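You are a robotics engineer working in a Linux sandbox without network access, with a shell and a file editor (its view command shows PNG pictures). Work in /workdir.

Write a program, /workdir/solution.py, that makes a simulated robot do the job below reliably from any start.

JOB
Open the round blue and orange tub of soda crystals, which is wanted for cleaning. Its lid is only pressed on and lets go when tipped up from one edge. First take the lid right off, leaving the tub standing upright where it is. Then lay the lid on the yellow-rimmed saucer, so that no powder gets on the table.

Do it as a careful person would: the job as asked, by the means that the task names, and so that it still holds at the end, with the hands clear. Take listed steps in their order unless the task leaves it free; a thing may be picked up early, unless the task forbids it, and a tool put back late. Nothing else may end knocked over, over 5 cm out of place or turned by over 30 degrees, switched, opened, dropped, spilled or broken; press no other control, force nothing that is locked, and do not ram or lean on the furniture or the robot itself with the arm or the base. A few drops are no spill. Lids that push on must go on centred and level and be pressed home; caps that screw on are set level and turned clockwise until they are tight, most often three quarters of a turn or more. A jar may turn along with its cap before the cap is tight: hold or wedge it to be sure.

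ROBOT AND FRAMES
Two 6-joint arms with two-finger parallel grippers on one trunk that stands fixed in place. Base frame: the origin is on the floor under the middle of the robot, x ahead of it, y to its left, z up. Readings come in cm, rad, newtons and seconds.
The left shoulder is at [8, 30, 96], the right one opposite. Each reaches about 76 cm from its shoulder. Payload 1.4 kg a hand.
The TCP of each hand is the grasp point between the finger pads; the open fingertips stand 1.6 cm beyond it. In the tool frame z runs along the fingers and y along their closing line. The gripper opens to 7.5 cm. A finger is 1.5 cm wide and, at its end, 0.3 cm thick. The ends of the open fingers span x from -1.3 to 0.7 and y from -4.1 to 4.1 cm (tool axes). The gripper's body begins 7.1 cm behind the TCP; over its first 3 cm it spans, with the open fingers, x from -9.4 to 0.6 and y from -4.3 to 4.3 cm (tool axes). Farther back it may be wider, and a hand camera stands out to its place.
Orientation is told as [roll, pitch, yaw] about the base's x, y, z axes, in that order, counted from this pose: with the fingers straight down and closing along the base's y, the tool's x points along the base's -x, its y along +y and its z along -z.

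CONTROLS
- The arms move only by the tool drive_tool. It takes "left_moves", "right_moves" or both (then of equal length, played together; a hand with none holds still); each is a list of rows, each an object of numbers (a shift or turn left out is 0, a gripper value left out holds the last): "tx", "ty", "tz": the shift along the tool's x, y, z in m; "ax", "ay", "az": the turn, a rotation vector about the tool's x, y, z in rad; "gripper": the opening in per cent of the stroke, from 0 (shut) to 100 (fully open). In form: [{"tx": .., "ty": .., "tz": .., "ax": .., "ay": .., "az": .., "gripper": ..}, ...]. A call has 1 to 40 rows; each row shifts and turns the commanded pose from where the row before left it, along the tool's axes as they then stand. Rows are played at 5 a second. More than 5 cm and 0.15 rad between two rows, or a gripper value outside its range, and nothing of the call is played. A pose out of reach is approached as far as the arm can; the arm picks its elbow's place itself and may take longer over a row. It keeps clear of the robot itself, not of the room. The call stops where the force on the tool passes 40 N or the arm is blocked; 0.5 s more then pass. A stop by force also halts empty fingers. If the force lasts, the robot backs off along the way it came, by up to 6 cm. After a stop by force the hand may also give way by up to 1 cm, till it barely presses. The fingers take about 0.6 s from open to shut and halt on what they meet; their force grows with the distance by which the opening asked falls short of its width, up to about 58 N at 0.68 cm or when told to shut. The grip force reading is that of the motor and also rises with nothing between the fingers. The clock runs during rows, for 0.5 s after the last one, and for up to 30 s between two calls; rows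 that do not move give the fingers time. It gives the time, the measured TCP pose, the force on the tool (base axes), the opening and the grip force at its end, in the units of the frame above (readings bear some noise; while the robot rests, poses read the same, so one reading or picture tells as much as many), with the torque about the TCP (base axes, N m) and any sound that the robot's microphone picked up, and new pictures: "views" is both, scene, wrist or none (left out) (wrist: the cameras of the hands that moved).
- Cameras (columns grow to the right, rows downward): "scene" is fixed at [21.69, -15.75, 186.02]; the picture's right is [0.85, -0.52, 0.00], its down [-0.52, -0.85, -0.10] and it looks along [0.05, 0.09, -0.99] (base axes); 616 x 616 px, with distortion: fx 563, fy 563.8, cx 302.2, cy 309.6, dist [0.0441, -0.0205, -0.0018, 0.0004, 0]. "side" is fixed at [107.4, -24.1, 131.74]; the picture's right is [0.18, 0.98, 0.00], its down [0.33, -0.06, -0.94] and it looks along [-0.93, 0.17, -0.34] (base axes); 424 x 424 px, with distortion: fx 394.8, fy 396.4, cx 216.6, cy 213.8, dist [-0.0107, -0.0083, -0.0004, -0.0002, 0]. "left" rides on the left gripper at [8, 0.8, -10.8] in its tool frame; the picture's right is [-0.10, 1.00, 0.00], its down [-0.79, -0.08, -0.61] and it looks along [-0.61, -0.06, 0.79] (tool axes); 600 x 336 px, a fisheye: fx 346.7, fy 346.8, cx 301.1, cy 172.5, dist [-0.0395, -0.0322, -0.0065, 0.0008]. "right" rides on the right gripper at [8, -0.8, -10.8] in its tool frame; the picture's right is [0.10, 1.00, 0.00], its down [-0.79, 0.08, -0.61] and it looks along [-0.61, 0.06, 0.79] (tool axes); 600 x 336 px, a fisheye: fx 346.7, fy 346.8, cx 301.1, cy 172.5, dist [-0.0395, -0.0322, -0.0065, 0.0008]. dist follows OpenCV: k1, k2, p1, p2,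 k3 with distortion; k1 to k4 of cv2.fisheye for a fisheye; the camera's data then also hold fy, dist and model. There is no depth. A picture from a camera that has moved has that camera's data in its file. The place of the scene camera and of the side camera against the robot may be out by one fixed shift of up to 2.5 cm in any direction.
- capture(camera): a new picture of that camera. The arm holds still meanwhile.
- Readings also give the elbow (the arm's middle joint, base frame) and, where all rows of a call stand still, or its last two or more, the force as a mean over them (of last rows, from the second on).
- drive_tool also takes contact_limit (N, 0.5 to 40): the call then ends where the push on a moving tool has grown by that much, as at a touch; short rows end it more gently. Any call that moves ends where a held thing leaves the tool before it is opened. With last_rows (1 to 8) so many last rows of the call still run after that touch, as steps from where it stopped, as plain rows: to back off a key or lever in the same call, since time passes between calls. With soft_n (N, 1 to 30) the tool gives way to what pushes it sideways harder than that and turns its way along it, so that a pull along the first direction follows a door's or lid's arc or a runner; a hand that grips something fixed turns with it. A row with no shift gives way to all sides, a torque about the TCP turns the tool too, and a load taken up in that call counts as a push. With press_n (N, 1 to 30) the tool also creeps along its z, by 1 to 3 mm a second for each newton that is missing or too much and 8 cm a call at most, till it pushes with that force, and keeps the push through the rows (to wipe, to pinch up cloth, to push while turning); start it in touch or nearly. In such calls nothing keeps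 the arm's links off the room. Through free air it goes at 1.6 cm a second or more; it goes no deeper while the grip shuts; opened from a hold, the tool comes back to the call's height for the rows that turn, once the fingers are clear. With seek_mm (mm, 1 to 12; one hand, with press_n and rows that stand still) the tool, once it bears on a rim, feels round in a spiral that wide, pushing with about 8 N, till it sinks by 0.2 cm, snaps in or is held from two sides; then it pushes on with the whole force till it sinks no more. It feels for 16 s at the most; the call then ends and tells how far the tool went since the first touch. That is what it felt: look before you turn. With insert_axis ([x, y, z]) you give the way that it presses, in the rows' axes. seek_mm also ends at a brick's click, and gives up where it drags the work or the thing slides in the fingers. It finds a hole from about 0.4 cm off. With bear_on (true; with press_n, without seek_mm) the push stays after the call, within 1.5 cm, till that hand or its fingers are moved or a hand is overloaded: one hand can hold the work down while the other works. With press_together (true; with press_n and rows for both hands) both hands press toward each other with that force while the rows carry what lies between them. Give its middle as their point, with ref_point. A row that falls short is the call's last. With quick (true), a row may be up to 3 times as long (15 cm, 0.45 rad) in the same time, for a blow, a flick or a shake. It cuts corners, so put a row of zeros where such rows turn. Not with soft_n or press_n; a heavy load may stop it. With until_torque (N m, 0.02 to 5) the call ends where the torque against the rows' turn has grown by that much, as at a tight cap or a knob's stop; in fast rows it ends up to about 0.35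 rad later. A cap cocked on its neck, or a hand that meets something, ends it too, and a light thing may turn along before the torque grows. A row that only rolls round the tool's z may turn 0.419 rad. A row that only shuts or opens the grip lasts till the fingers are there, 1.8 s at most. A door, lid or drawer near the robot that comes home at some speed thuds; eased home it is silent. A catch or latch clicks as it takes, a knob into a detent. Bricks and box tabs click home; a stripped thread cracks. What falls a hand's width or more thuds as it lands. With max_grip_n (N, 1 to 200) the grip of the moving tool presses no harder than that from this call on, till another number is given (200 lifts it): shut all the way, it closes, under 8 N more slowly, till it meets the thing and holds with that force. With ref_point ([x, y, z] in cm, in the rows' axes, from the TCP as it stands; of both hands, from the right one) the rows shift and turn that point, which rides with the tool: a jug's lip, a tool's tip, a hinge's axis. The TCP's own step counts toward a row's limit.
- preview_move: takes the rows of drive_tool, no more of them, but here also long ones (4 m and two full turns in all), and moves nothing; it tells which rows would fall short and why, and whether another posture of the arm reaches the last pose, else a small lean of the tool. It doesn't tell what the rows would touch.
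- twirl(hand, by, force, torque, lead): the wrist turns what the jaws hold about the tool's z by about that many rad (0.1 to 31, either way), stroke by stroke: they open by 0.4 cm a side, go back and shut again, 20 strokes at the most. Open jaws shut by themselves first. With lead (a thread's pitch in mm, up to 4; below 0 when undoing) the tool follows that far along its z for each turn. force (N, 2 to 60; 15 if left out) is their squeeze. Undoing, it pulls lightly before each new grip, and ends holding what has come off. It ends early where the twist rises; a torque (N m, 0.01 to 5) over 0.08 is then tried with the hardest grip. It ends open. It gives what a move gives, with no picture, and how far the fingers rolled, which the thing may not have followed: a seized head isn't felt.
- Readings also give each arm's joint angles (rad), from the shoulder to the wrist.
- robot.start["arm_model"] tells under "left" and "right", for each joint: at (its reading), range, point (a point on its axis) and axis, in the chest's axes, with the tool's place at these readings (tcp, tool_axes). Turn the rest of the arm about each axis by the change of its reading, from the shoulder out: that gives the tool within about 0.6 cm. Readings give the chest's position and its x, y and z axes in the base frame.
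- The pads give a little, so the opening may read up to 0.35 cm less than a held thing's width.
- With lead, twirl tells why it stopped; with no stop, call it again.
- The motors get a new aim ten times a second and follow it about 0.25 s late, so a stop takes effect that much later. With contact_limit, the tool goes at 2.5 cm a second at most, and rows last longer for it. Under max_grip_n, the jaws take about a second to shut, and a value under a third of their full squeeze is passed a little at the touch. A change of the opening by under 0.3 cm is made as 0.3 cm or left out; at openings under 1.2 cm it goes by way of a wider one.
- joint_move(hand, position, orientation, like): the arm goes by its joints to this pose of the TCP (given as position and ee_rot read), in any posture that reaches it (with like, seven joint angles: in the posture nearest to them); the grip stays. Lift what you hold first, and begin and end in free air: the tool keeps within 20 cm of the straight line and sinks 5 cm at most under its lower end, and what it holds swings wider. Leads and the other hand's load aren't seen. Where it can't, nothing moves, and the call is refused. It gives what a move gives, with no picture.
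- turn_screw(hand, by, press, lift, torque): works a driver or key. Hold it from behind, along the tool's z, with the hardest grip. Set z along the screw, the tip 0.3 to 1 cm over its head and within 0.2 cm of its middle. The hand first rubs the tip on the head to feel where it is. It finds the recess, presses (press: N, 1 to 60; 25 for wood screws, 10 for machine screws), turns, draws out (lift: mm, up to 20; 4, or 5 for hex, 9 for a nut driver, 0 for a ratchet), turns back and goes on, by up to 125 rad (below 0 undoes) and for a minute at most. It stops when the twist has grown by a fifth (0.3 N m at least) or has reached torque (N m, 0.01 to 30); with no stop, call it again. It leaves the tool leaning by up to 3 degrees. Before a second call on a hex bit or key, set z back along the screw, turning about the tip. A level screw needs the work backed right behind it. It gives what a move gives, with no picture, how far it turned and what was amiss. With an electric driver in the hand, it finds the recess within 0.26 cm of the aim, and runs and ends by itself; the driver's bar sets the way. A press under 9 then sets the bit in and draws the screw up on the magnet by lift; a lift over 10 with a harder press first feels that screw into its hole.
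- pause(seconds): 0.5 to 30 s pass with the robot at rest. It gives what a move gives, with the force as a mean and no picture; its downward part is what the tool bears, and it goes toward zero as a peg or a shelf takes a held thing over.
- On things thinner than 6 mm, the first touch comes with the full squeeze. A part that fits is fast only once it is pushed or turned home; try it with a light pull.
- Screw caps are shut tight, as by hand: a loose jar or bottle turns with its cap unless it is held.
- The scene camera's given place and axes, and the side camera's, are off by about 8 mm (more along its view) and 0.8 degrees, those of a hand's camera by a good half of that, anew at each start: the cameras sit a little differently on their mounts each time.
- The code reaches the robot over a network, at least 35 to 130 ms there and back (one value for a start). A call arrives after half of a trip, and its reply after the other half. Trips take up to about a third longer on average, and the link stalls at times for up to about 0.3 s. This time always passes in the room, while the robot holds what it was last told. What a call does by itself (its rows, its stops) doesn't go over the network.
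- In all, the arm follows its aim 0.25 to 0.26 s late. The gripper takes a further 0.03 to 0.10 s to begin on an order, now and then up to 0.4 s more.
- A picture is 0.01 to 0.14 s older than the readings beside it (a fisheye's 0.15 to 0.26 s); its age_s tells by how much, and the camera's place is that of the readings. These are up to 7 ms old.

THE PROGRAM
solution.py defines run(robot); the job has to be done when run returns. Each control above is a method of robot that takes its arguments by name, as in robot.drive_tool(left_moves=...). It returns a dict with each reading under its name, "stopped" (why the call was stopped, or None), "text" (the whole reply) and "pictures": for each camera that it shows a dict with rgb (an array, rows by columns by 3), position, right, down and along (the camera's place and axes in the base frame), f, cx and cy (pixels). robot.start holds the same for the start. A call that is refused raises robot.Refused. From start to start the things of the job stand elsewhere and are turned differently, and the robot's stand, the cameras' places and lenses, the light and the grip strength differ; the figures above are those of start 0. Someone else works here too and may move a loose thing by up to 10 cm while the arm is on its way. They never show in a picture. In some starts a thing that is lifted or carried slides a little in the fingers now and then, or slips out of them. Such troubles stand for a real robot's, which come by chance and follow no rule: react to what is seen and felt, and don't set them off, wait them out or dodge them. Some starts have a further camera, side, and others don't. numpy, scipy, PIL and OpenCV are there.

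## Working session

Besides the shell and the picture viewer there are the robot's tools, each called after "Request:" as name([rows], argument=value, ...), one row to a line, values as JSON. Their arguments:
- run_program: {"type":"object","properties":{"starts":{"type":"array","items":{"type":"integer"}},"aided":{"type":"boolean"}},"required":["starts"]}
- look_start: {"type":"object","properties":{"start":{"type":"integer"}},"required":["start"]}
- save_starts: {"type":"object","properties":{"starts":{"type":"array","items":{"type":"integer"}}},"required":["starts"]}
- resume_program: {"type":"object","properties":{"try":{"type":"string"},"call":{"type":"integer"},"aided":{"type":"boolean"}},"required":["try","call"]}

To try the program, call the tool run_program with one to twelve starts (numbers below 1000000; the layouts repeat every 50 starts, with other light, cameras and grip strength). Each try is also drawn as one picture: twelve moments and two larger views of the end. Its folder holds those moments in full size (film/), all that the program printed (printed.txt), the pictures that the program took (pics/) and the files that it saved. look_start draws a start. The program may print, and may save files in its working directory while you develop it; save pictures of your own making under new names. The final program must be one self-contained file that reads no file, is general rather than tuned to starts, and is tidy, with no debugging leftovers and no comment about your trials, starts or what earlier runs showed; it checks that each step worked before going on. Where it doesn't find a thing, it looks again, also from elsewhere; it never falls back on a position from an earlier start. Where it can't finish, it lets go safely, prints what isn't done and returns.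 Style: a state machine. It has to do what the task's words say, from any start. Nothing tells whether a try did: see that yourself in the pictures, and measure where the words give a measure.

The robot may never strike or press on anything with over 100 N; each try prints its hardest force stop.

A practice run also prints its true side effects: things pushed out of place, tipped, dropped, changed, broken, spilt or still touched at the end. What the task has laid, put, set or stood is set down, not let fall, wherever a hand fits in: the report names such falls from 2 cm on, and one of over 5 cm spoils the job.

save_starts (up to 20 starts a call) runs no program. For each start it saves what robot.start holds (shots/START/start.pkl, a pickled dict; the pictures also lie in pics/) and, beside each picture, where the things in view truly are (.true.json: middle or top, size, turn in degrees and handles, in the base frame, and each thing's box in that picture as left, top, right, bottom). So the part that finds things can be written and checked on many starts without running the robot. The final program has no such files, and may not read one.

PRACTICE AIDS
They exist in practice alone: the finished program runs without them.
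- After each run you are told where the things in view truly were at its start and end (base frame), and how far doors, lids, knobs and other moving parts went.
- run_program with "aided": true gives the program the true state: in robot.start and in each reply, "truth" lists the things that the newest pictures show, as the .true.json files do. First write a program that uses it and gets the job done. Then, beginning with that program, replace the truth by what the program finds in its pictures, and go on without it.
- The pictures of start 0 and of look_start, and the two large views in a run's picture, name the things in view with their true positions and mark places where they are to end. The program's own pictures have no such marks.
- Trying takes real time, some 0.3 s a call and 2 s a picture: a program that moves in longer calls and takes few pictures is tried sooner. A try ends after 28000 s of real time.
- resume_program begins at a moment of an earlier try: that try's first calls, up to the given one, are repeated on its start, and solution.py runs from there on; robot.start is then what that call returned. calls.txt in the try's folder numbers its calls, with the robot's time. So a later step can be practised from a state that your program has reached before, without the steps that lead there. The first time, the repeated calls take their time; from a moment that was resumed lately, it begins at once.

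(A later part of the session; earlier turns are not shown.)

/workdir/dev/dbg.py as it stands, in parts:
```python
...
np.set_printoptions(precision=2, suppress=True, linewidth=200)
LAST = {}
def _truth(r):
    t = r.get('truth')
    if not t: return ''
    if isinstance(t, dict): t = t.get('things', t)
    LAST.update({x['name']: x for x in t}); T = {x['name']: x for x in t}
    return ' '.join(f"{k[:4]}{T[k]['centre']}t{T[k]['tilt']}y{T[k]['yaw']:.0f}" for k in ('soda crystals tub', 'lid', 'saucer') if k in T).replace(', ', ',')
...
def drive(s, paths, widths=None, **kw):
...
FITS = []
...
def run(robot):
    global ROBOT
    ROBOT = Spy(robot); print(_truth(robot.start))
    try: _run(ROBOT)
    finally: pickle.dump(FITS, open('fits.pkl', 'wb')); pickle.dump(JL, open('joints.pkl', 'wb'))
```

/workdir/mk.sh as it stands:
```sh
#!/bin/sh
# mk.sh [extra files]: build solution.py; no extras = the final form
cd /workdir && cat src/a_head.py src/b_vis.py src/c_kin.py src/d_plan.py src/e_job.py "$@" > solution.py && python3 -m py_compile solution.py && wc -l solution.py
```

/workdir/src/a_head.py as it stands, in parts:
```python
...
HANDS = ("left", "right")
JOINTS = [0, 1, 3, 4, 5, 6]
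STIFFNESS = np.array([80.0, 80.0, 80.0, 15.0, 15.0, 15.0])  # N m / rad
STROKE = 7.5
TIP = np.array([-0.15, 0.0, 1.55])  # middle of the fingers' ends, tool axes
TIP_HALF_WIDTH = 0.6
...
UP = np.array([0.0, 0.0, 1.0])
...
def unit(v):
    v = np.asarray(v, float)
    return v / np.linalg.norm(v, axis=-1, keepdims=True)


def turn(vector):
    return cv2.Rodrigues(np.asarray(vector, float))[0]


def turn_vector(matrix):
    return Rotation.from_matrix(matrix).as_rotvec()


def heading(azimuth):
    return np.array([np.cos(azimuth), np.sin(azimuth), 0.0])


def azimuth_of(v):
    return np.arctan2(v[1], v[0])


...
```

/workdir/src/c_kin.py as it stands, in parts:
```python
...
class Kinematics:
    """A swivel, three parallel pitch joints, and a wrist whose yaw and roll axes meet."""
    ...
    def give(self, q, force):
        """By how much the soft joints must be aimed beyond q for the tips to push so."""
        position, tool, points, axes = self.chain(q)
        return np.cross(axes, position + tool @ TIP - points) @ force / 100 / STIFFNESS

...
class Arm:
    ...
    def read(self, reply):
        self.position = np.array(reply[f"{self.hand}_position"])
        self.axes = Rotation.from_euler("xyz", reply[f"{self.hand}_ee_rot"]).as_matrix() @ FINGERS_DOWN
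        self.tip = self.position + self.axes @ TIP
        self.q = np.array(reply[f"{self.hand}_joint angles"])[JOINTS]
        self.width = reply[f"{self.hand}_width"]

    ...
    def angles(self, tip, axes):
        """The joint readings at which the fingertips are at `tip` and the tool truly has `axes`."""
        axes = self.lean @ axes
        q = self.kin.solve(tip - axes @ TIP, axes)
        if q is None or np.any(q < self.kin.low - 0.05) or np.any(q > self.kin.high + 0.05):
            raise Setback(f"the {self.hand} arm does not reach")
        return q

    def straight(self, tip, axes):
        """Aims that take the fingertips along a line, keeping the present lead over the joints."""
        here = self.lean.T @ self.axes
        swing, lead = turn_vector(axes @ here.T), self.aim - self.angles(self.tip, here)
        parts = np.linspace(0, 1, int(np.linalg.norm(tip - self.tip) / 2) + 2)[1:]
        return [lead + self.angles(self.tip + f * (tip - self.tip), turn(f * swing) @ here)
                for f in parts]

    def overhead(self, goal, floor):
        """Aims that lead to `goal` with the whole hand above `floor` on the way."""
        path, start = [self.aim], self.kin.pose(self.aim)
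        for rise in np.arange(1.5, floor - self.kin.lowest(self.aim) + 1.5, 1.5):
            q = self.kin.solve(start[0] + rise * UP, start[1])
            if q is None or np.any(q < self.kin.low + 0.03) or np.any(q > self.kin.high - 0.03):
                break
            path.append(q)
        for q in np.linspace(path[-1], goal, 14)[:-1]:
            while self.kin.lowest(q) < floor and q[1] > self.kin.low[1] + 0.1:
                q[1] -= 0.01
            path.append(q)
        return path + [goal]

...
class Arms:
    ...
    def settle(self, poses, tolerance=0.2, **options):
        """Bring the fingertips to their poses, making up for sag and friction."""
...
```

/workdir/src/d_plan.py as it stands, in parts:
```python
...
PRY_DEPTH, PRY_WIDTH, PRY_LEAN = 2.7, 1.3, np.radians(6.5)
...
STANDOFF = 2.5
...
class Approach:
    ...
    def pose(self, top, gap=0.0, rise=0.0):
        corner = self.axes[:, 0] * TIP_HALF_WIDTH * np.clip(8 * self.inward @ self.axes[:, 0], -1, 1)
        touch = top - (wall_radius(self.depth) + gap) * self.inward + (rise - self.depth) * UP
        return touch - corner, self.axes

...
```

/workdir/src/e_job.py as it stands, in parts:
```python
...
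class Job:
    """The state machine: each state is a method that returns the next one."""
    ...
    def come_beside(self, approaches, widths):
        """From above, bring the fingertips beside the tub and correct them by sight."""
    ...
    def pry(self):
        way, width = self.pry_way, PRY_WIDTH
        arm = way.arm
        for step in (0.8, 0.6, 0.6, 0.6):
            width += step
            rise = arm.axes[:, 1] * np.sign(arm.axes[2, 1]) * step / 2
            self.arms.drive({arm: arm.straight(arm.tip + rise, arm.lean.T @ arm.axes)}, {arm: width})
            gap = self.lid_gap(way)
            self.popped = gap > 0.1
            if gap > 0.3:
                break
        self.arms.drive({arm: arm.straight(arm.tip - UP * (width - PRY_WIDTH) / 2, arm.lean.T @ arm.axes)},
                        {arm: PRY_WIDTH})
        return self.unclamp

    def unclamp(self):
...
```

```bash
cd /workdir && cat > dev/t15.py <<'E'
import pickle,glob,numpy as np,sys
np.set_printoptions(precision=1,suppress=True,linewidth=200)
for r in sorted(glob.glob(f'runs/{sys.argv[1]}_*/joints.pkl')):
    J=pickle.load(open(r,'rb'))
    for h in ('left','right'):
        L=[j for j in J if j['hand']==h and np.abs(j['aim']-j['q']).max()<0.05]
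        if len(L)<8: continue
        print(r[5:16],h,len(L))
        for k in range(6):
            o=''
            for sg in (1,-1):
                v=[1000*(j['aim'][k]-j['q'][k]) for j in L if sg*(j['q'][k]-j['q0'][k])>0.01 and sg*(j['aim'][k]-(j['path'][-2][k] if len(j['path'])>1 else j['aim0'][k]))>0]
                o+=f"  {sg:+d}: n{len(v):2d} "+(f"{np.percentile(v,[10,50,90])}".ljust(22) if v else ' '*22)
            st=[(round(1000*(j['aim'][k]-j['aim0'][k])),round(1000*(j['q'][k]-j['q0'][k]))) for j in L if abs(j['q'][k]-j['q0'][k])<0.01][:6]
            print('   ',k,o,st)
E
python3 dev/t15.py 017
```

```text
017_start0/ left 11
    0   +1: n 5 [-0.6  1.7  9.2]        -1: n 1 [-5.3 -5.3 -5.3]       [(-4, 0), (-1, 2), (2, 0), (13, 0), (-27, -9)]
    1   +1: n 5 [2.6 4.1 8.6]           -1: n 1 [-8.8 -8.8 -8.8]       [(5, 2), (0, 0), (0, 5), (-1, 0)]
    2   +1: n 5 [ 7.7  8.5 13.7]        -1: n 3 [-14.1 -10.1  -6.9]    [(-22, -3), (-9, 0), (13, -2)]
    3   +1: n 3 [-0.   3.  12.8]        -1: n 6 [-6.9 -1.4  2.9]       [(2, 2)]
    4   +1: n 3 [1.5 3.4 4.4]           -1: n 3 [-11.3  -9.4  -8.7]    [(-1, 2), (11, 5), (1, 0), (0, 2), (1, -4)]
    5   +1: n 6 [-2.9  0.6  5.4]        -1: n 1 [-8.1 -8.1 -8.1]       [(0, 4), (-3, -2), (-8, 2)]
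017_start0/ right 16
    0   +1: n 5 [ 0.2  1.3 10.1]        -1: n 2 [-4.6 -3.8 -3.1]       [(-5, -5), (2, 3), (-1, 0), (-1, -2), (0, 0), (22, 4)]
    1   +1: n 5 [ 8.2 13.2 16.7]        -1: n 2 [-9.7 -5.3 -0.9]       [(-8, 0), (-9, 0), (-9, -2), (-8, -5), (-7, -9), (0, 0)]
    2   +1: n 4 [ 3.5  8.4 14.1]        -1: n 2 [-7.  -6.3 -5.5]       [(-7, 0), (-7, 0), (13, 10), (7, 4), (1, 5), (-1, -2)]
    3   +1: n 3 [-8.1  4.8  6.8]        -1: n 6 [-22.  -10.    2.6]    [(0, 3), (-4, -1), (-5, -2), (0, -5), (12, 4), (0, 1)]
    4   +1: n 4 [4.2 5.6 8. ]           -1: n 4 [-32.3 -10.3  -2.8]    [(5, 4), (-3, 0), (-3, -2), (-3, -5), (-23, 5), (0, -5)]
    5   +1: n 2 [-1.6  5.2 12.1]        -1: n 1 [-3.6 -3.6 -3.6]       [(4, -1), (2, 0), (-1, 1), (7, 6), (1, 0), (1, 1)]
017_start1/ left 14
    0   +1: n 5 [4.3 5.  6. ]           -1: n 2 [-5.  -5.  -4.9]       [(7, 9), (2, 3), (0, 0), (-1, 0), (18, 9), (25, 3)]
    1   +1: n 4 [12.7 14.  17.4]        -1: n 2 [-15.   -9.2  -3.4]    [(-31, -5), (1, 5), (-2, 0), (-4, 0), (0, 0), (6, 0)]
    2   +1: n 4 [ 0.6  4.1 10.4]        -1: n 2 [-14.9 -14.5 -14.1]    [(7, 3), (-18, -7), (-10, -7), (-2, -1), (-2, -7), (-12, -4)]
    3   +1: n 3 [ 2.4  9.6 11.5]        -1: n 5 [-17.5 -14.1  -9.9]    [(8, -7), (-9, -3), (-9, -5), (13, 0), (3, -2), (-4, 3)]
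    4   +1: n 7 [1.4 4.5 9.2]           -1: n 2 [-6.5 -5.4 -4.3]       [(4, 7), (-3, 2), (-4, -5), (-27, 2), (57, 2)]
    5   +1: n 2 [0.6 2.9 5.3]           -1: n 3 [-5.5 -1.4  0.4]       [(-6, -7), (-2, -3), (-5, 0), (-9, -7), (8, 5), (5, 4)]
017_start1/ right 30
    0   +1: n13 [-0.1  2.5  8.5]        -1: n 3 [-10.3  -3.3   0.1]    [(-6, -2), (-1, -1), (19, 6), (-38, -7), (-5, -3), (0, 2)]
    1   +1: n13 [ 5.1 10.  12.5]        -1: n 6 [-13.7 -10.4  -7.6]    [(-10, 0), (-22, -4), (2, 0), (0, -1), (0, 1), (14, 3)]
    2   +1: n12 [ 1.5 10.4 14.4]        -1: n10 [-9.7 -5.4  0.4]       [(-1, 1), (0, 0), (0, -2), (-19, -2), (0, -2), (-4, 1)]
    3   +1: n 8 [ 1.7  7.6 15.1]        -1: n14 [-17.6  -9.1   3.4]    [(1, 5), (0, 0), (6, 1), (4, -8), (0, -7), (26, 3)]
    4   +1: n10 [-1.8  3.5 10.4]        -1: n 6 [-8.9 -3.7  5.2]       [(-9, 0), (2, -2), (2, 4), (-25, 7), (50, 6), (-3, -2)]
    5   +1: n 9 [ 1.3  6.4 10.2]        -1: n 6 [-10.   -9.3  -4.1]    [(-6, 0), (6, 0), (-12, 7), (13, 7), (4, 2), (-1, 0)]
017_start4/ left 48
    0   +1: n13 [1.4 3.6 7.7]           -1: n 9 [-3.8 -2.5  0.5]       [(4, 7), (25, 3), (-46, -6), (13, 7), (1, 3), (-2, 0)]
    1   +1: n13 [ 5.1 10.4 16.6]        -1: n 8 [-16.5 -12.1  -6.1]    [(0, 0), (3, 0), (6, 4), (0, 7), (-4, 2), (-16, -2)]
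    2   +1: n12 [2.5 3.9 8.2]           -1: n12 [-14.4 -10.2  -6.3]    [(8, 9), (-9, -2), (-2, -4), (10, 2), (-7, -2), (-2, -3)]
    3   +1: n16 [-0.9  4.8 10.6]        -1: n13 [-21.6  -8.1   4. ]    [(-4, -7), (0, 2), (6, 0), (-3, 0), (4, 0), (1, -7)]
    4   +1: n22 [0.4 4.7 9.4]           -1: n 5 [-8.  -3.1 -1.1]       [(-28, 5), (61, 9), (15, 9), (-2, 2), (-6, 0), (-30, -3)]
    5   +1: n 7 [-4.6 -0.8  5.5]        -1: n 9 [-7.2 -2.5  0.7]       [(-4, -4), (2, 2), (-5, -2), (4, 2), (0, 2), (-4, -4)]
017_start4/ right 25
    0   +1: n12 [ 0.9  2.6 12.4]        -1: n 4 [-7.6 -6.4 -3.9]       [(0, 2), (2, 3), (12, 9), (-24, -1), (13, 6), (-38, -5)]
    1   +1: n 6 [ 5.3 11.6 13.2]        -1: n 6 [-9.2 -5.  -0.3]       [(-3, -6), (-5, -5), (0, -2), (0, 0), (-2, 0), (0, 0)]
    2   +1: n10 [ 3.5  8.  13.3]        -1: n 5 [-12.6 -10.   -8.5]    [(4, 5), (-1, 1), (1, 0), (6, 2), (-1, 0), (2, 0)]
    3   +1: n 4 [ 2.4 11.2 15.4]        -1: n14 [-14.9  -6.2   0.3]    [(-2, -10), (-2, -2), (6, 1), (-3, -9), (16, 2)]
    4   +1: n10 [-10.2   6.1   9.4]     -1: n 4 [-14.3 -13.3 -10.9]    [(3, -3), (-5, -2), (5, -2), (17, 6), (46, 4), (-24, 7)]
    5   +1: n12 [-4.5  1.   8.9]        -1: n 4 [-19.6 -11.7  -8. ]    [(-4, -9), (4, 7), (6, 9), (-12, -3), (6, 1), (-19, -2)]
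017_start5/ left 35
    0   +1: n10 [0.3 2.5 3.5]           -1: n 4 [-4.7 -3.9 -3.1]       [(3, 2), (0, 0), (1, 1), (18, 9), (25, 4), (-47, -5)]
    1   +1: n 8 [ 9.  12.8 15.7]        -1: n 7 [-17.8 -13.8  -7.2]    [(5, 7), (7, 8), (-1, 0), (0, 0), (8, 4), (1, 2)]
    2   +1: n 8 [0.2 3.4 5.8]           -1: n10 [-14.5 -13.1 -10.1]    [(1, 0), (-12, -9), (-4, -3), (-4, -1), (3, 0), (-2, 0)]
    3   +1: n11 [ 0.7  8.2 12.7]        -1: n10 [-14.7  -4.5   1.5]    [(9, -1), (5, 7), (-3, -2), (5, -4), (-7, -3), (8, 5)]
    4   +1: n12 [-0.4  4.8  7.9]        -1: n 5 [-6.  -4.  -1.3]       [(6, 3), (2, 0), (2, 2), (-28, 2), (60, 4), (9, 3)]
    5   +1: n 8 [-0.6  2.6  5.3]        -1: n 4 [-8.5 -3.   2.4]       [(2, 0), (-4, 0), (-12, -7), (-5, -7), (2, 0), (-2, 0)]
017_start5/ right 13
    0   +1: n 5 [1.2 2.8 5.6]           -1: n 1 [-2.7 -2.7 -2.7]       [(1, -2), (0, 0), (-2, -2), (-1, 0), (23, 9), (19, 5)]
    1   +1: n 4 [ 4.5  9.3 13.2]        -1: n 2 [-15.6 -11.8  -8. ]    [(-2, 0), (-6, 0), (-20, -5), (5, 0), (-8, -5), (0, -5)]
    2   +1: n 6 [-2.3  8.5 16.5]        -1: n 3 [-8.9 -7.7 -6.1]       [(2, 0), (15, 2), (-2, 2)]
    3   +1: n 3 [1.8 1.8 6.3]           -1: n 7 [-16.6  -5.5   2. ]    [(3, 0), (4, -9), (-8, -4)]
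    4   +1: n 2 [ 9.  10.2 11.5]        -1: n 2 [-10.2  -9.2  -8.2]    [(21, 7), (5, -2), (-1, 0), (2, 1), (-2, 2), (-2, 0)]
    5   +1: n 5 [-0.3  9.8 13.8]        -1: n 3 [-4.3 -3.   1.2]       [(5, 2), (1, 1), (-1, 9), (6, 9), (-12, 4)]
```

```bash
cd /workdir && python3 - <<'E'
p='src/a_head.py'; s=open(p).read()
s=s.replace('''# N m / rad
''','''# N m / rad
FRICTION_LAG = np.array([3, 10, 6, 6, 4, 3]) / 1000  # how far a moving joint trails its aim
''')
open(p,'w').write(s)
p='src/c_kin.py'; s=open(p).read()
a=s.index("    def straight("); b=s.index("    def overhead(")
s=s[:a]+'''    def straight(self, tip, axes):
        """Aims that take the fingertips along a line, leading each joint by its friction."""
        here = self.lean.T @ self.axes
        swing = turn_vector(axes @ here.T)
        parts = np.linspace(0, 1, int(np.linalg.norm(tip - self.tip) / 2) + 2)
        line = np.array([self.angles(self.tip + f * (tip - self.tip), turn(f * swing) @ here)
                         for f in parts])
        steps, lead = np.diff(line, axis=0), self.aim - self.q
        ways = np.clip(steps / 0.002, -1, 1)
        leads = ways * np.clip(np.sign(steps) * lead, FRICTION_LAG, 2 * FRICTION_LAG)
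        return list(line[1:] + self.q - line[0] + leads)

    def shifted(self, shift):
        """The aim for moving the hand a little while it keeps pushing as it does."""
        axes = self.lean.T @ self.axes
        return self.aim + self.angles(self.tip + shift, axes) - self.angles(self.tip, axes)

'''+s[b:]
open(p,'w').write(s)
p='src/e_job.py'; s=open(p).read()
s=s.replace("self.arms.drive({arm: arm.straight(arm.tip + rise, arm.lean.T @ arm.axes)}, {arm: width})","self.arms.drive({arm: [arm.shifted(rise)]}, {arm: width})")
s=s.replace("""        self.arms.drive({arm: arm.straight(arm.tip - UP * (width - PRY_WIDTH) / 2, arm.lean.T @ arm.axes)},
                        {arm: PRY_WIDTH})""","""        self.arms.drive({arm: [arm.shifted(UP * (PRY_WIDTH - width) / 2)]}, {arm: PRY_WIDTH})""")
open(p,'w').write(s)
p='dev/dbg.py'; s=open(p).read()
s=s.replace("LAST = {}\n","""LAST = {}
_print = print; LOG = []
def print(*a):
    t = ' '.join(str(x) for x in a); LOG.append(t)
    if t.startswith(('Not done', '!')): _print(t[:150])
""",1)
s=s.replace("    finally: pickle.dump(FITS,","    except Exception:\n        import traceback; print('! ' + traceback.format_exc()[-140:]); LOG.append(traceback.format_exc())\n    finally: open('log.txt', 'w').write('\\n'.join(LOG) + '\\n'); pickle.dump(FITS,")
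open(p,'w').write(s)
E
cat > pl.sh <<'E'
#!/bin/sh
# pl.sh RUN_START [pattern] [width]: compact log, e.g. pl.sh 17_4
d=/workdir/runs/$(printf %03d ${1%_*})_start${1#*_}; f=$d/log.txt; [ -f $f ] || f=$d/printed.txt
if [ -n "$S" ]; then e='s/ soda\[[^]]*\]t[0-9]*y[-0-9]*//'; else e='s/ sauc\[[^]]*\]t[0-9]*y[-0-9]*//'; fi
sed -e "$e" -e 's/\(\.[0-9][0-9]\)[0-9]*/\1/g' -e 's/  */ /g' -e 's/\[ /[/g' -e 's/ \]/]/g' $f | grep -E "${2:-.}" | cut -c1-${3:-200}
E
cat > dev/x1.py <<'E'

def pry(s):
    ways = s.brace_way, s.pry_way
    for a in ways:
        base = a.arm.aim.copy(); z0 = a.arm.tip[2]; o = []
        for f in np.arange(2, 15, 1.5):
            s.arms.drive({a.arm: [base + a.arm.kin.give(a.arm.q, -f * UP)]}, pace=1.0)
            o.append(f"{f:.1f}:{a.arm.tip[2] - z0:.2f}")
            if a.arm.tip[2] < z0 - 1.3: break
        print('! ' + ' '.join(o))
        s.arms.drive({a.arm: [base]}, pace=1.0)
    s.popped = True
    s.unclamp()
Job.pry = pry
_init = Job.__init__
def init(s, r): _init(s, r); s.squeeze = 14
Job.__init__ = init
E
./mk.sh dev/dbg.py dev/x1.py
```

```text
1015 solution.py
```

Request:
run_program(starts=[0,7,5], aided=true)

```text
start 0: the program ran to its end; ended at 43 s after 31 calls; force stops 0; side effects: none; picture: runs/018_start0/film.png
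truly, at the start (base frame, cm): soda crystals tub middle [42.8, -0.7, 94.0], turned -33.0 degrees; lid middle [42.8, -0.7, 99.2], turned -33.0 degrees; saucer middle [39.6, 17.7, 89.5], turned 117.0 degrees; monitor power button middle [40.8, -76.6, 103.6], slid to -0.0 (shut 0.0, open 0.2); round stool seat middle [9.0, -51.0, 64.3], turned to -0.0 degrees (shut -1350.0, open 4050.0); ramekin middle [65.0, -31.8, 90.9], turned -90.0 degrees
truly, at the end (base frame, cm): soda crystals tub middle [36.4, -0.9, 94.0], turned 1.0 degrees; lid middle [36.4, -0.9, 99.2], turned 1.0 degrees; saucer middle [39.6, 17.7, 89.5], turned 117.0 degrees; ramekin middle [65.0, -31.8, 90.9], turned -90.0 degrees
truly, parts that move: monitor power button slides from 0 (shut) to 2 (open) mm: -0 at the start, -0 to -0 on the way, -0 at the end; round stool seat turns from -1350 (shut) to 4050 (open) degrees: -0 at the start, -0 to -0 on the way, -0 at the end
! 2.0:-0.22 3.5:-0.89 5.0:-1.54
! 2.0:-0.07 3.5:-0.33 5.0:-0.54 6.5:-1.15 8.0:-1.88

start 7: the program ran to its end; ended at 52 s after 31 calls; force stops 0; side effects: none; picture: runs/018_start7/film.png
truly, at the start (base frame, cm): soda crystals tub middle [51.2, -11.1, 94.0], turned 83.0 degrees; lid middle [51.2, -11.1, 99.2], turned 83.0 degrees; saucer middle [48.0, 12.2, 89.5], turned -131.0 degrees; ramekin middle [66.3, -42.0, 90.9], turned -90.0 degrees; round stool seat middle [14.0, -56.0, 64.3], turned to -0.0 degrees (shut -1350.0, open 4050.0)
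truly, at the end (base frame, cm): soda crystals tub middle [51.0, -11.1, 94.0], turned 76.0 degrees; lid middle [51.0, -11.1, 99.2], turned 76.0 degrees; saucer middle [48.0, 12.2, 89.5], turned -131.0 degrees; ramekin middle [66.3, -42.0, 90.9], turned -90.0 degrees
truly, parts that move: round stool seat turns from -1350 (shut) to 4050 (open) degrees: -0 at the start, -0 to -0 on the way, -0 at the end
! 2.0:-0.34 3.5:-0.73 5.0:-1.76
! 2.0:-0.10 3.5:-0.16 5.0:-0.19 6.5:-0.27 8.0:-1.05 9.5:-2.55

start 5: the program ran to its end; ended at 41 s after 28 calls; force stops 0; side effects: tub with lid is still touched; picture: runs/018_start5/film.png
truly, at the start (base frame, cm): soda crystals tub middle [46.1, -21.7, 94.0], turned -121.0 degrees; lid middle [46.1, -21.7, 99.2], turned -121.0 degrees; saucer middle [53.1, 19.9, 89.5], turned 148.0 degrees; monitor power button middle [40.8, -76.6, 103.6], slid to -0.0 (shut 0.0, open 0.2); ramekin middle [57.7, -37.0, 90.9], turned -90.0 degrees; round stool seat middle [9.0, -51.0, 64.3], turned to -0.0 degrees (shut -1350.0, open 4050.0)
truly, at the end (base frame, cm): soda crystals tub middle [46.8, -21.8, 94.0], turned -122.0 degrees; lid middle [46.8, -21.8, 99.2], turned -122.0 degrees; saucer middle [53.1, 19.9, 89.5], turned 148.0 degrees; ramekin middle [57.7, -37.0, 90.9], turned -90.0 degrees
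truly, parts that move: monitor power button slides from 0 (shut) to 2 (open) mm: -0 at the start, -0 to -0 on the way, -0 at the end; round stool seat turns from -1350 (shut) to 4050 (open) degrees: -0 at the start, -0 to -0 on the way, -0 at the end
! 2.0:-0.34 3.5:-0.86 5.0:-1.16 6.5:-1.68
Not done: stopped in row 3 (left hand): the arm was blocked (hand on something outside); the commanded pose is now the measured one
```

```bash
cd /workdir && cat > dev/t16.py <<'E'
exec(open('dev/dv.py').read())
run,st=sys.argv[1].split('_'); lo,hi=map(int,sys.argv[2:4])
s=pickle.load(open(f'shots/{int(st)%50}/start.pkl','rb')); K={h:Kinematics(s,h) for h in HANDS}
for j in pickle.load(open(f'runs/{int(run):03d}_start{st}/joints.pkl','rb')):
    if not lo<=j['n']<=hi: continue
    k=K[j['hand']]; G=np.column_stack([k.give(j['q'],e) for e in np.eye(3)]); w=1/FRICTION_LAG
    F,*_=np.linalg.lstsq(G*w[:,None],(j['aim']-j['q'])*w,rcond=None); p,R=k.pose(j['q'])
    print(j['n'],j['hand'][0],p+R@TIP,'push',F.round(1),f'H {np.hypot(*F[:2]):.1f} az {np.degrees(azimuth_of(F)):.0f}','res',((j['aim']-j['q']-G@F)*1000).round(0),f'hd {np.degrees(azimuth_of(R[:,2])):.0f} dip {-np.degrees(np.arcsin(R[2,2])):.0f}')
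E
./pl.sh 18_7 'PLAN' 200; python3 dev/t16.py 18_7 12 29; ./pl.sh 18_0 'PLAN' 200 | tail -1; python3 dev/t16.py 18_0 14 29; ./pl.sh 18_0 '#[12][0-9] t' 300 | sed 's/.*soda/soda/' | cut -c1-32 | tr '\n' ' '
```

```text
 PLAN Layout(tub=array([51.61, -10.94, 98.27]), saucer=array([47.81, 12.81, 89.07]), others=[]) 1.15 left in -118 hd -77 dip 0 s-0.98 | right in 63 hd 63 dip 22 s0.93 mounts [array([-0.57, 0.03, 0.47]
 PLAN Layout(tub=array([51.2 , -11.25, 99.97]), saucer=array([47.81, 12.81, 89.07]), others=[]) 1.09 left in -95 hd -75 dip -3 s0.98 | right in 85 hd 60 dip 22 s0.93 mounts [array([-0.53, 0.08, 0.5]),
12 r [ 50.7  -18.41  96.81] push [0.8 0.3 0.1] H 0.8 az 22 res [  0. -22.  11.  -0.   2.   3.] hd 59 dip 20
13 r [ 50.84 -18.5   97.64] push [-1.6 -1.   0.3] H 1.9 az -149 res [  1. -15.  -5.   3.   1.  -1.] hd 58 dip 20
14 l [51.83 -5.36 97.68] push [ 1.1 -1.3 -0.3] H 1.7 az -49 res [-1.  7. -7.  5. -2. -6.] hd -75 dip -5
14 r [ 50.82 -17.44  97.31] push [ 0.1  0.5 -0.5] H 0.5 az 82 res [-0.  3. -2.  2.  0.  1.] hd 59 dip 20
15 l [51.9  -5.91 97.52] push [ 3.3 -4.2 -0.5] H 5.4 az -52 res [ -1.   3.  -4.   8.  -2. -11.] hd -75 dip -4
15 r [ 51.09 -17.07  97.2 ] push [ 0.9  2.3 -0.2] H 2.5 az 69 res [  0. -14.   6.   2.   2.   3.] hd 58 dip 20
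16 l [51.94 -6.08 97.59] push [ 0.4 -6.1 -0.9] H 6.1 az -86 res [ -2.   1. -12.   4.  -3.  -1.] hd -74 dip -5
16 r [ 51.21 -16.96  97.24] push [-0.4  5.7 -0.2] H 5.7 az 94 res [  0. -12.  -2.   3.   1.   0.] hd 58 dip 20
17 l [51.92 -6.27 97.63] push [-0.8 -9.4 -0.6] H 9.5 az -95 res [-2.  3. -9.  3. -2. -2.] hd -75 dip -4
17 r [ 51.14 -16.86  97.01] push [-0.9  9.6  0.1] H 9.6 az 95 res [  1. -10. -10.   4.   1.  -2.] hd 57 dip 20
18 l [51.83 -6.46 97.71] push [ -2.  -12.9  -0.8] H 13.0 az -99 res [ -2.   2. -11.   1.  -2.   3.] hd -75 dip -5
18 r [ 51.1  -16.69  96.76] push [-1.1 13.1  1.9] H 13.1 az 95 res [ 0. -0. -4.  3.  1.  2.] hd 57 dip 21
19 r [ 50.95 -16.7   96.45] push [-0.4 13.2  1.4] H 13.2 az 92 res [-0.  7.  1.  2.  1.  4.] hd 57 dip 22
20 r [ 50.89 -16.67  96.05] push [-0.3 13.   1.1] H 13.0 az 91 res [-1.  8.  7.  2.  1.  7.] hd 57 dip 22
21 r [ 50.72 -16.6   95.  ] push [-2.  11.6  0.7] H 11.8 az 100 res [  0.   3. -10.   4.   0.  -1.] hd 57 dip 23
22 r [ 51.16 -16.62  95.66] push [-2.6 11.4  5. ] H 11.7 az 103 res [-0.  2.  2.  1.  0.  2.] hd 57 dip 23
23 l [51.79 -6.47 97.52] push [ -2.3 -12.5  -2.7] H 12.8 az -100 res [ -2.   1. -13.   3.  -3.   1.] hd -75 dip -4
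24 l [51.77 -6.52 97.51] push [ -3.  -11.8  -4.3] H 12.2 az -104 res [ -3.   0. -17.   3.  -4.   3.] hd -75 dip -4
25 l [51.78 -6.51 97.43] push [ -2.9 -11.9  -6.2] H 12.3 az -104 res [ -4.  -7. -18.   6.  -4.  -0.] hd -75 dip -5
26 l [51.78 -6.51 97.43] push [ -2.9 -11.9  -7.7] H 12.3 az -104 res [ -4.  -7. -18.   6.  -4.  -0.] hd -75 dip -5
27 l [51.59 -6.56 96.62] push [ -3.2 -11.5  -8.4] H 11.9 az -106 res [ -4.  -5. -22.   6.  -5.   1.] hd -75 dip -4
28 l [51.34 -6.63 95.17] push [ -3.5 -10.9  -8. ] H 11.5 az -108 res [ -4.   0. -21.   5.  -5.   1.] hd -75 dip -2
29 l [51.47 -6.53 95.18] push [ -3.1 -11.4   1.6] H 11.9 az -105 res [ -3.   2. -18.   3.  -4.   3.] hd -75 dip -2
 PLAN Layout(tub=array([42.97, -0.53, 100.02]), saucer=array([39.2 , 18.13, 92.58]), others=[]) 1.38 right in 107 hd 68 dip 0 s0.98 | left in -72 hd -72 dip 22 s-0.93 mounts [array([0.29, -0.16, -0.57
14 l [41.16  5.37 97.12] push [-0.1 -0.3 -0.5] H 0.3 az -111 res [-0. -1.  4. -0.  0.  1.] hd -73 dip 21
15 r [44.52 -5.61 97.69] push [ 0.8  1.1 -0.6] H 1.4 az 54 res [ -0. -14.   1.  -2.   0.  -3.] hd 68 dip -2
15 l [41.48  4.32 97.33] push [ 0.3 -0.2 -0.1] H 0.4 az -24 res [-0.  2. -2.  1.  0.  0.] hd -73 dip 21
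16 r [44.62 -5.11 97.69] push [1.  3.1 0. ] H 3.3 az 73 res [-0. -9.  0.  1.  0. -0.] hd 67 dip -2
16 l [41.81  4.07 96.97] push [ 1.5 -4.3 -0.3] H 4.6 az -71 res [-0.  1. -3.  5.  1.  4.] hd -73 dip 22
17 r [44.67 -5.   97.51] push [-1.1  6.4  1.3] H 6.5 az 100 res [ 0. -2.  3.  0.  0.  1.] hd 67 dip -2
17 l [41.73  3.94 96.97] push [ 3.1 -8.1  0.5] H 8.7 az -69 res [-0.  5.  4.  3.  1.  5.] hd -73 dip 22
18 r [44.51 -4.14 97.73] push [-5.1  4.5  0.7] H 6.8 az 139 res [-0. -5. -2.  4. -0.  2.] hd 67 dip -2
18 l [42.08  3.65 97.13] push [ 2.  -8.9  0.3] H 9.1 az -78 res [ 0.  1. -7.  5.  1.  2.] hd -72 dip 21
19 r [42.15 -2.   97.76] push [-3.7 -0.7  0.6] H 3.7 az -169 res [ 0. -6.  2.  4.  0.  2.] hd 73 dip -2
19 l [42.    1.77 98.49] push [-1.  -0.4  1.3] H 1.1 az -158 res [-0.  9.  3. -1. -0.  1.] hd -73 dip 20
20 l [41.97  1.73 98.32] push [-1.5  0.5 -0.5] H 1.6 az 162 res [-0.  9. -3. -1. -1. -1.] hd -73 dip 20
21 l [41.8   1.85 97.56] push [-1.4  0.4 -0.6] H 1.4 az 165 res [-0.  9. -3. -2. -1. -3.] hd -73 dip 21
22 l [41.67  1.91 96.95] push [-1.   0.1 -1.2] H 1.0 az 176 res [-0.  4. -1. -1. -0. -1.] hd -73 dip 22
23 l [41.9   1.7  97.79] push [-1.7  0.8  0.7] H 1.9 az 155 res [  1.  -8. -14.   5.   0.  -3.] hd -73 dip 20
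24 r [41.88 -1.88 97.71] push [-2.8 -0.7 -1.7] H 2.9 az -165 res [  0. -10.   3.   2.   0.   1.] hd 74 dip -2
25 r [41.73 -1.93 97.4 ] push [-2.9 -0.7 -2.9] H 3.0 az -167 res [ -0. -10.  -5.   4.  -1.   0.] hd 74 dip -2
26 r [41.67 -1.95 97.21] push [-2.9 -0.6 -4.3] H 2.9 az -167 res [ -0. -12.  -8.   3.  -1.  -2.] hd 74 dip -1
27 r [41.54 -1.87 96.62] push [-2.9 -1.2 -2.7] H 3.1 az -157 res [-0.  1. -1.  1. -0.  1.] hd 74 dip -0
28 r [41.35 -1.92 95.9 ] push [-2.7 -1.1 -2.4] H 2.9 az -159 res [-0.  2. -4. -1. -0. -1.] hd 74 dip 1
29 r [41.22 -1.93 96.79] push [-2.1 -0.5  2.8] H 2.2 az -167 res [ -1.   0. -12.   8.  -2.   3.] hd 74 dip -1
soda[42.8,-0.7,94.0]t0y-33 lid[4 soda[42.8,-0.7,94.0]t0y-33 lid[4 soda[42.8,-0.7,94.0]t0y-33 lid[4 soda[42.8,-0.7,94.0]t0y-33 lid[4 soda[42.9,-0.8,94.0]t0y-33 lid[4 soda[42.9,-0.8,94.0]t0y-33 lid[4 soda[41.1,-1.1,94.0]t0y-17 lid[4 soda[37.3,-1.1,94.0]t0y2 lid[37. soda[37.3,-1.1,94.0]t0y2 lid[37. soda[37.2,-1.1,94.0]t0y2 lid[37. soda[37.2,-1.1,94.0]t0y2 lid[37. soda[37.2,-1.1,94.0]t0y2 lid[37. soda[37.0,-1.1,94.0]t0y2 lid[37. soda[36.9,-1.0,94.0]t0y2 lid[36. soda[36.9,-1.0,94.0]t0y2 lid[36. soda[36.7,-1.0,94.0]t0y2 lid[36. soda[36.6,-1.0,94.0]t0y1 lid[36. soda[36.4,-0.9,94.0]t0y1 lid[36. 
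```

```bash
cd /workdir
cat > dev/x1.py <<'E'

def push_of(arm):
    G = np.column_stack([arm.kin.give(arm.q, e) for e in np.eye(3)]); w = 1 / FRICTION_LAG
    return np.linalg.lstsq(G * w[:, None], (arm.aim - arm.q) * w, rcond=None)[0]
def flat(az, slant, rel, side):
    inward = heading(az); y = unit(UP - inward * np.tan(np.radians(3 + rel))); z = heading(az + slant); z = unit(z - UP * (z @ y) / y[2])
    return np.column_stack([np.cross(side * y, z), side * y, z])
def vee(az, slant, dip, side):
    z = heading(az + slant) * np.cos(dip) - UP * np.sin(dip); y = unit(np.cross(z, heading(az))); y *= np.sign(y[2]) * side
    return np.column_stack([np.cross(y, z), y, z])
def clamp(s):
    p, b = s.pry_way, s.brace_way; ways = p, b
    az = azimuth_of(b.inward); slant = azimuth_of(b.axes[:, 2]) - az; side = np.sign(b.axes[2, 1])
    s.come_beside(ways, {p.arm: PRY_WIDTH, b.arm: 0.4})
    for name, axes, width in CONFIGS(az, slant, side):
        b.axes = axes; b.depth = 2.0 + width / 2 * abs(axes[2, 1])
        half = width / 2 * np.hypot(*axes[:2, 1]) if name[0] == 'V' else 0
        g = {p.arm: 0, b.arm: np.sqrt(5.4 ** 2 - half ** 2) - 5.4}
        s.arms.drive({b.arm: b.arm.straight(*b.pose(s.tops[b.arm], STANDOFF))}, {b.arm: width})
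        s.come_beside(ways, None)
        s.arms.settle({a.arm: a.pose(s.tops[a.arm], 0.8 + g[a.arm]) for a in ways}, pace=1.0)
        s.arms.drive({a.arm: a.arm.straight(*a.pose(s.tops[a.arm], -0.1 + g[a.arm])) for a in ways}, pace=0.4)
        un = {a.arm: a.arm.aim for a in ways}
        s.arms.drive({a.arm: [un[a.arm] + a.arm.kin.give(a.arm.q, 10 * a.inward)] for a in ways}, pace=0.7)
        arm = b.arm; base = arm.aim.copy(); z0 = arm.tip[2]; o = []
        for f in np.arange(2, 15, 2):
            s.arms.drive({arm: [base + arm.kin.give(arm.q, -f * UP)]}, pace=1.0)
            F = push_of(arm); o.append(f"{-F[2] / (F @ b.inward):.2f}:{z0 - arm.tip[2]:.1f}")
            if arm.tip[2] < z0 - 0.8: break
        print(f'! {name} H{F @ b.inward:.0f} ' + ' '.join(o))
        s.arms.drive({a.arm: [un[a.arm]] for a in ways}, pace=1.2, rest=0)
        s.arms.drive({a.arm: a.arm.straight(*a.pose(s.tops[a.arm], STANDOFF)) for a in ways}, pace=1.0)
Job.clamp = clamp
def CONFIGS(az, slant, side):
    yield 'flat0 w1.3', flat(az, slant, 0, side), 1.3
    yield 'up3.5', flat(az, slant, 3.5, side), 2.5
    yield 'V22 w4', vee(az, slant, 0.38, side), 4
    yield 'V22 w6', vee(az, slant, 0.38, side), 6
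    yield 'up7', flat(az, slant, 7, side), 2.5
    yield 'up12', flat(az, slant, 12, side), 2.5
    yield 'down10', flat(az, slant, -10, side), 1.3
    yield 'down25', flat(az, slant, -25, side), 1.3
E
./mk.sh dev/dbg.py dev/x1.py
```

```text
1040 solution.py
```

Request:
run_program(starts=[7,19], aided=true)

```text
start 7: the program ran to its end; ended at 47 s after 29 calls; force stops 0; side effects: none; picture: runs/019_start7/film.png
truly, at the start (base frame, cm): soda crystals tub middle [51.2, -11.1, 94.0], turned 83.0 degrees; lid middle [51.2, -11.1, 99.2], turned 83.0 degrees; saucer middle [48.0, 12.2, 89.5], turned -131.0 degrees; ramekin middle [66.3, -42.0, 90.9], turned -90.0 degrees; round stool seat middle [14.0, -56.0, 64.3], turned to -0.0 degrees (shut -1350.0, open 4050.0)
truly, at the end (base frame, cm): soda crystals tub middle [51.4, -11.2, 94.0], turned 82.0 degrees; lid middle [51.4, -11.2, 99.2], turned 82.0 degrees; saucer middle [48.0, 12.2, 89.5], turned -131.0 degrees; ramekin middle [66.3, -42.0, 90.9], turned -90.0 degrees
truly, parts that move: round stool seat turns from -1350 (shut) to 4050 (open) degrees: -0 at the start, -0 to -0 on the way, -0 at the end
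! flat0 w1.3 H10 0.16:0.0 0.32:0.1 0.44:0.2 0.70:0.4 0.73:0.7 0.96:1.4
Not done: the right arm does not reach

start 19: the program ran to its end; ended at 116 s after 92 calls; force stops 0; side effects: ramekin is still touched; picture: runs/019_start19/film.png
truly, at the start (base frame, cm): soda crystals tub middle [60.0, -8.4, 94.0], turned 76.0 degrees; lid middle [60.0, -8.4, 99.2], turned 76.0 degrees; saucer middle [63.5, 20.3, 89.5], turned -73.0 degrees; monitor power button middle [40.8, -81.6, 103.6], slid to -0.0 (shut 0.0, open 0.2); round stool seat middle [9.0, -56.0, 64.3], turned to -0.0 degrees (shut -1350.0, open 4050.0)
truly, at the end (base frame, cm): soda crystals tub middle [60.6, -8.6, 94.0], turned 65.0 degrees; lid middle [60.6, -8.6, 99.2], turned 65.0 degrees; saucer middle [63.5, 20.3, 89.5], turned -73.0 degrees; ramekin middle [65.0, -32.9, 90.9], turned -88.0 degrees
truly, parts that move: monitor power button slides from 0 (shut) to 2 (open) mm: -0 at the start, -0 to -0 on the way, -0 at the end; round stool seat turns from -1350 (shut) to 4050 (open) degrees: -0 at the start, -0 to -0 on the way, -0 at the end
! flat0 w1.3 H10 0.21:0.1 0.44:0.2 0.60:0.2 0.89:0.3 1.05:0.5 1.18:0.8
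! up3.5 H11 0.38:0.1 0.55:0.1 0.67:0.2 0.82:0.3 1.03:0.3 1.18:0.4 1.34:0.4
! V22 w4 H9 -0.00:0.4 0.03:1.0
! V22 w6 H9 0.22:0.1 0.41:0.2 0.52:0.3 0.68:0.4 0.72:0.6 1.01:0.7 1.18:0.8
Not done: the right arm does not reach
```

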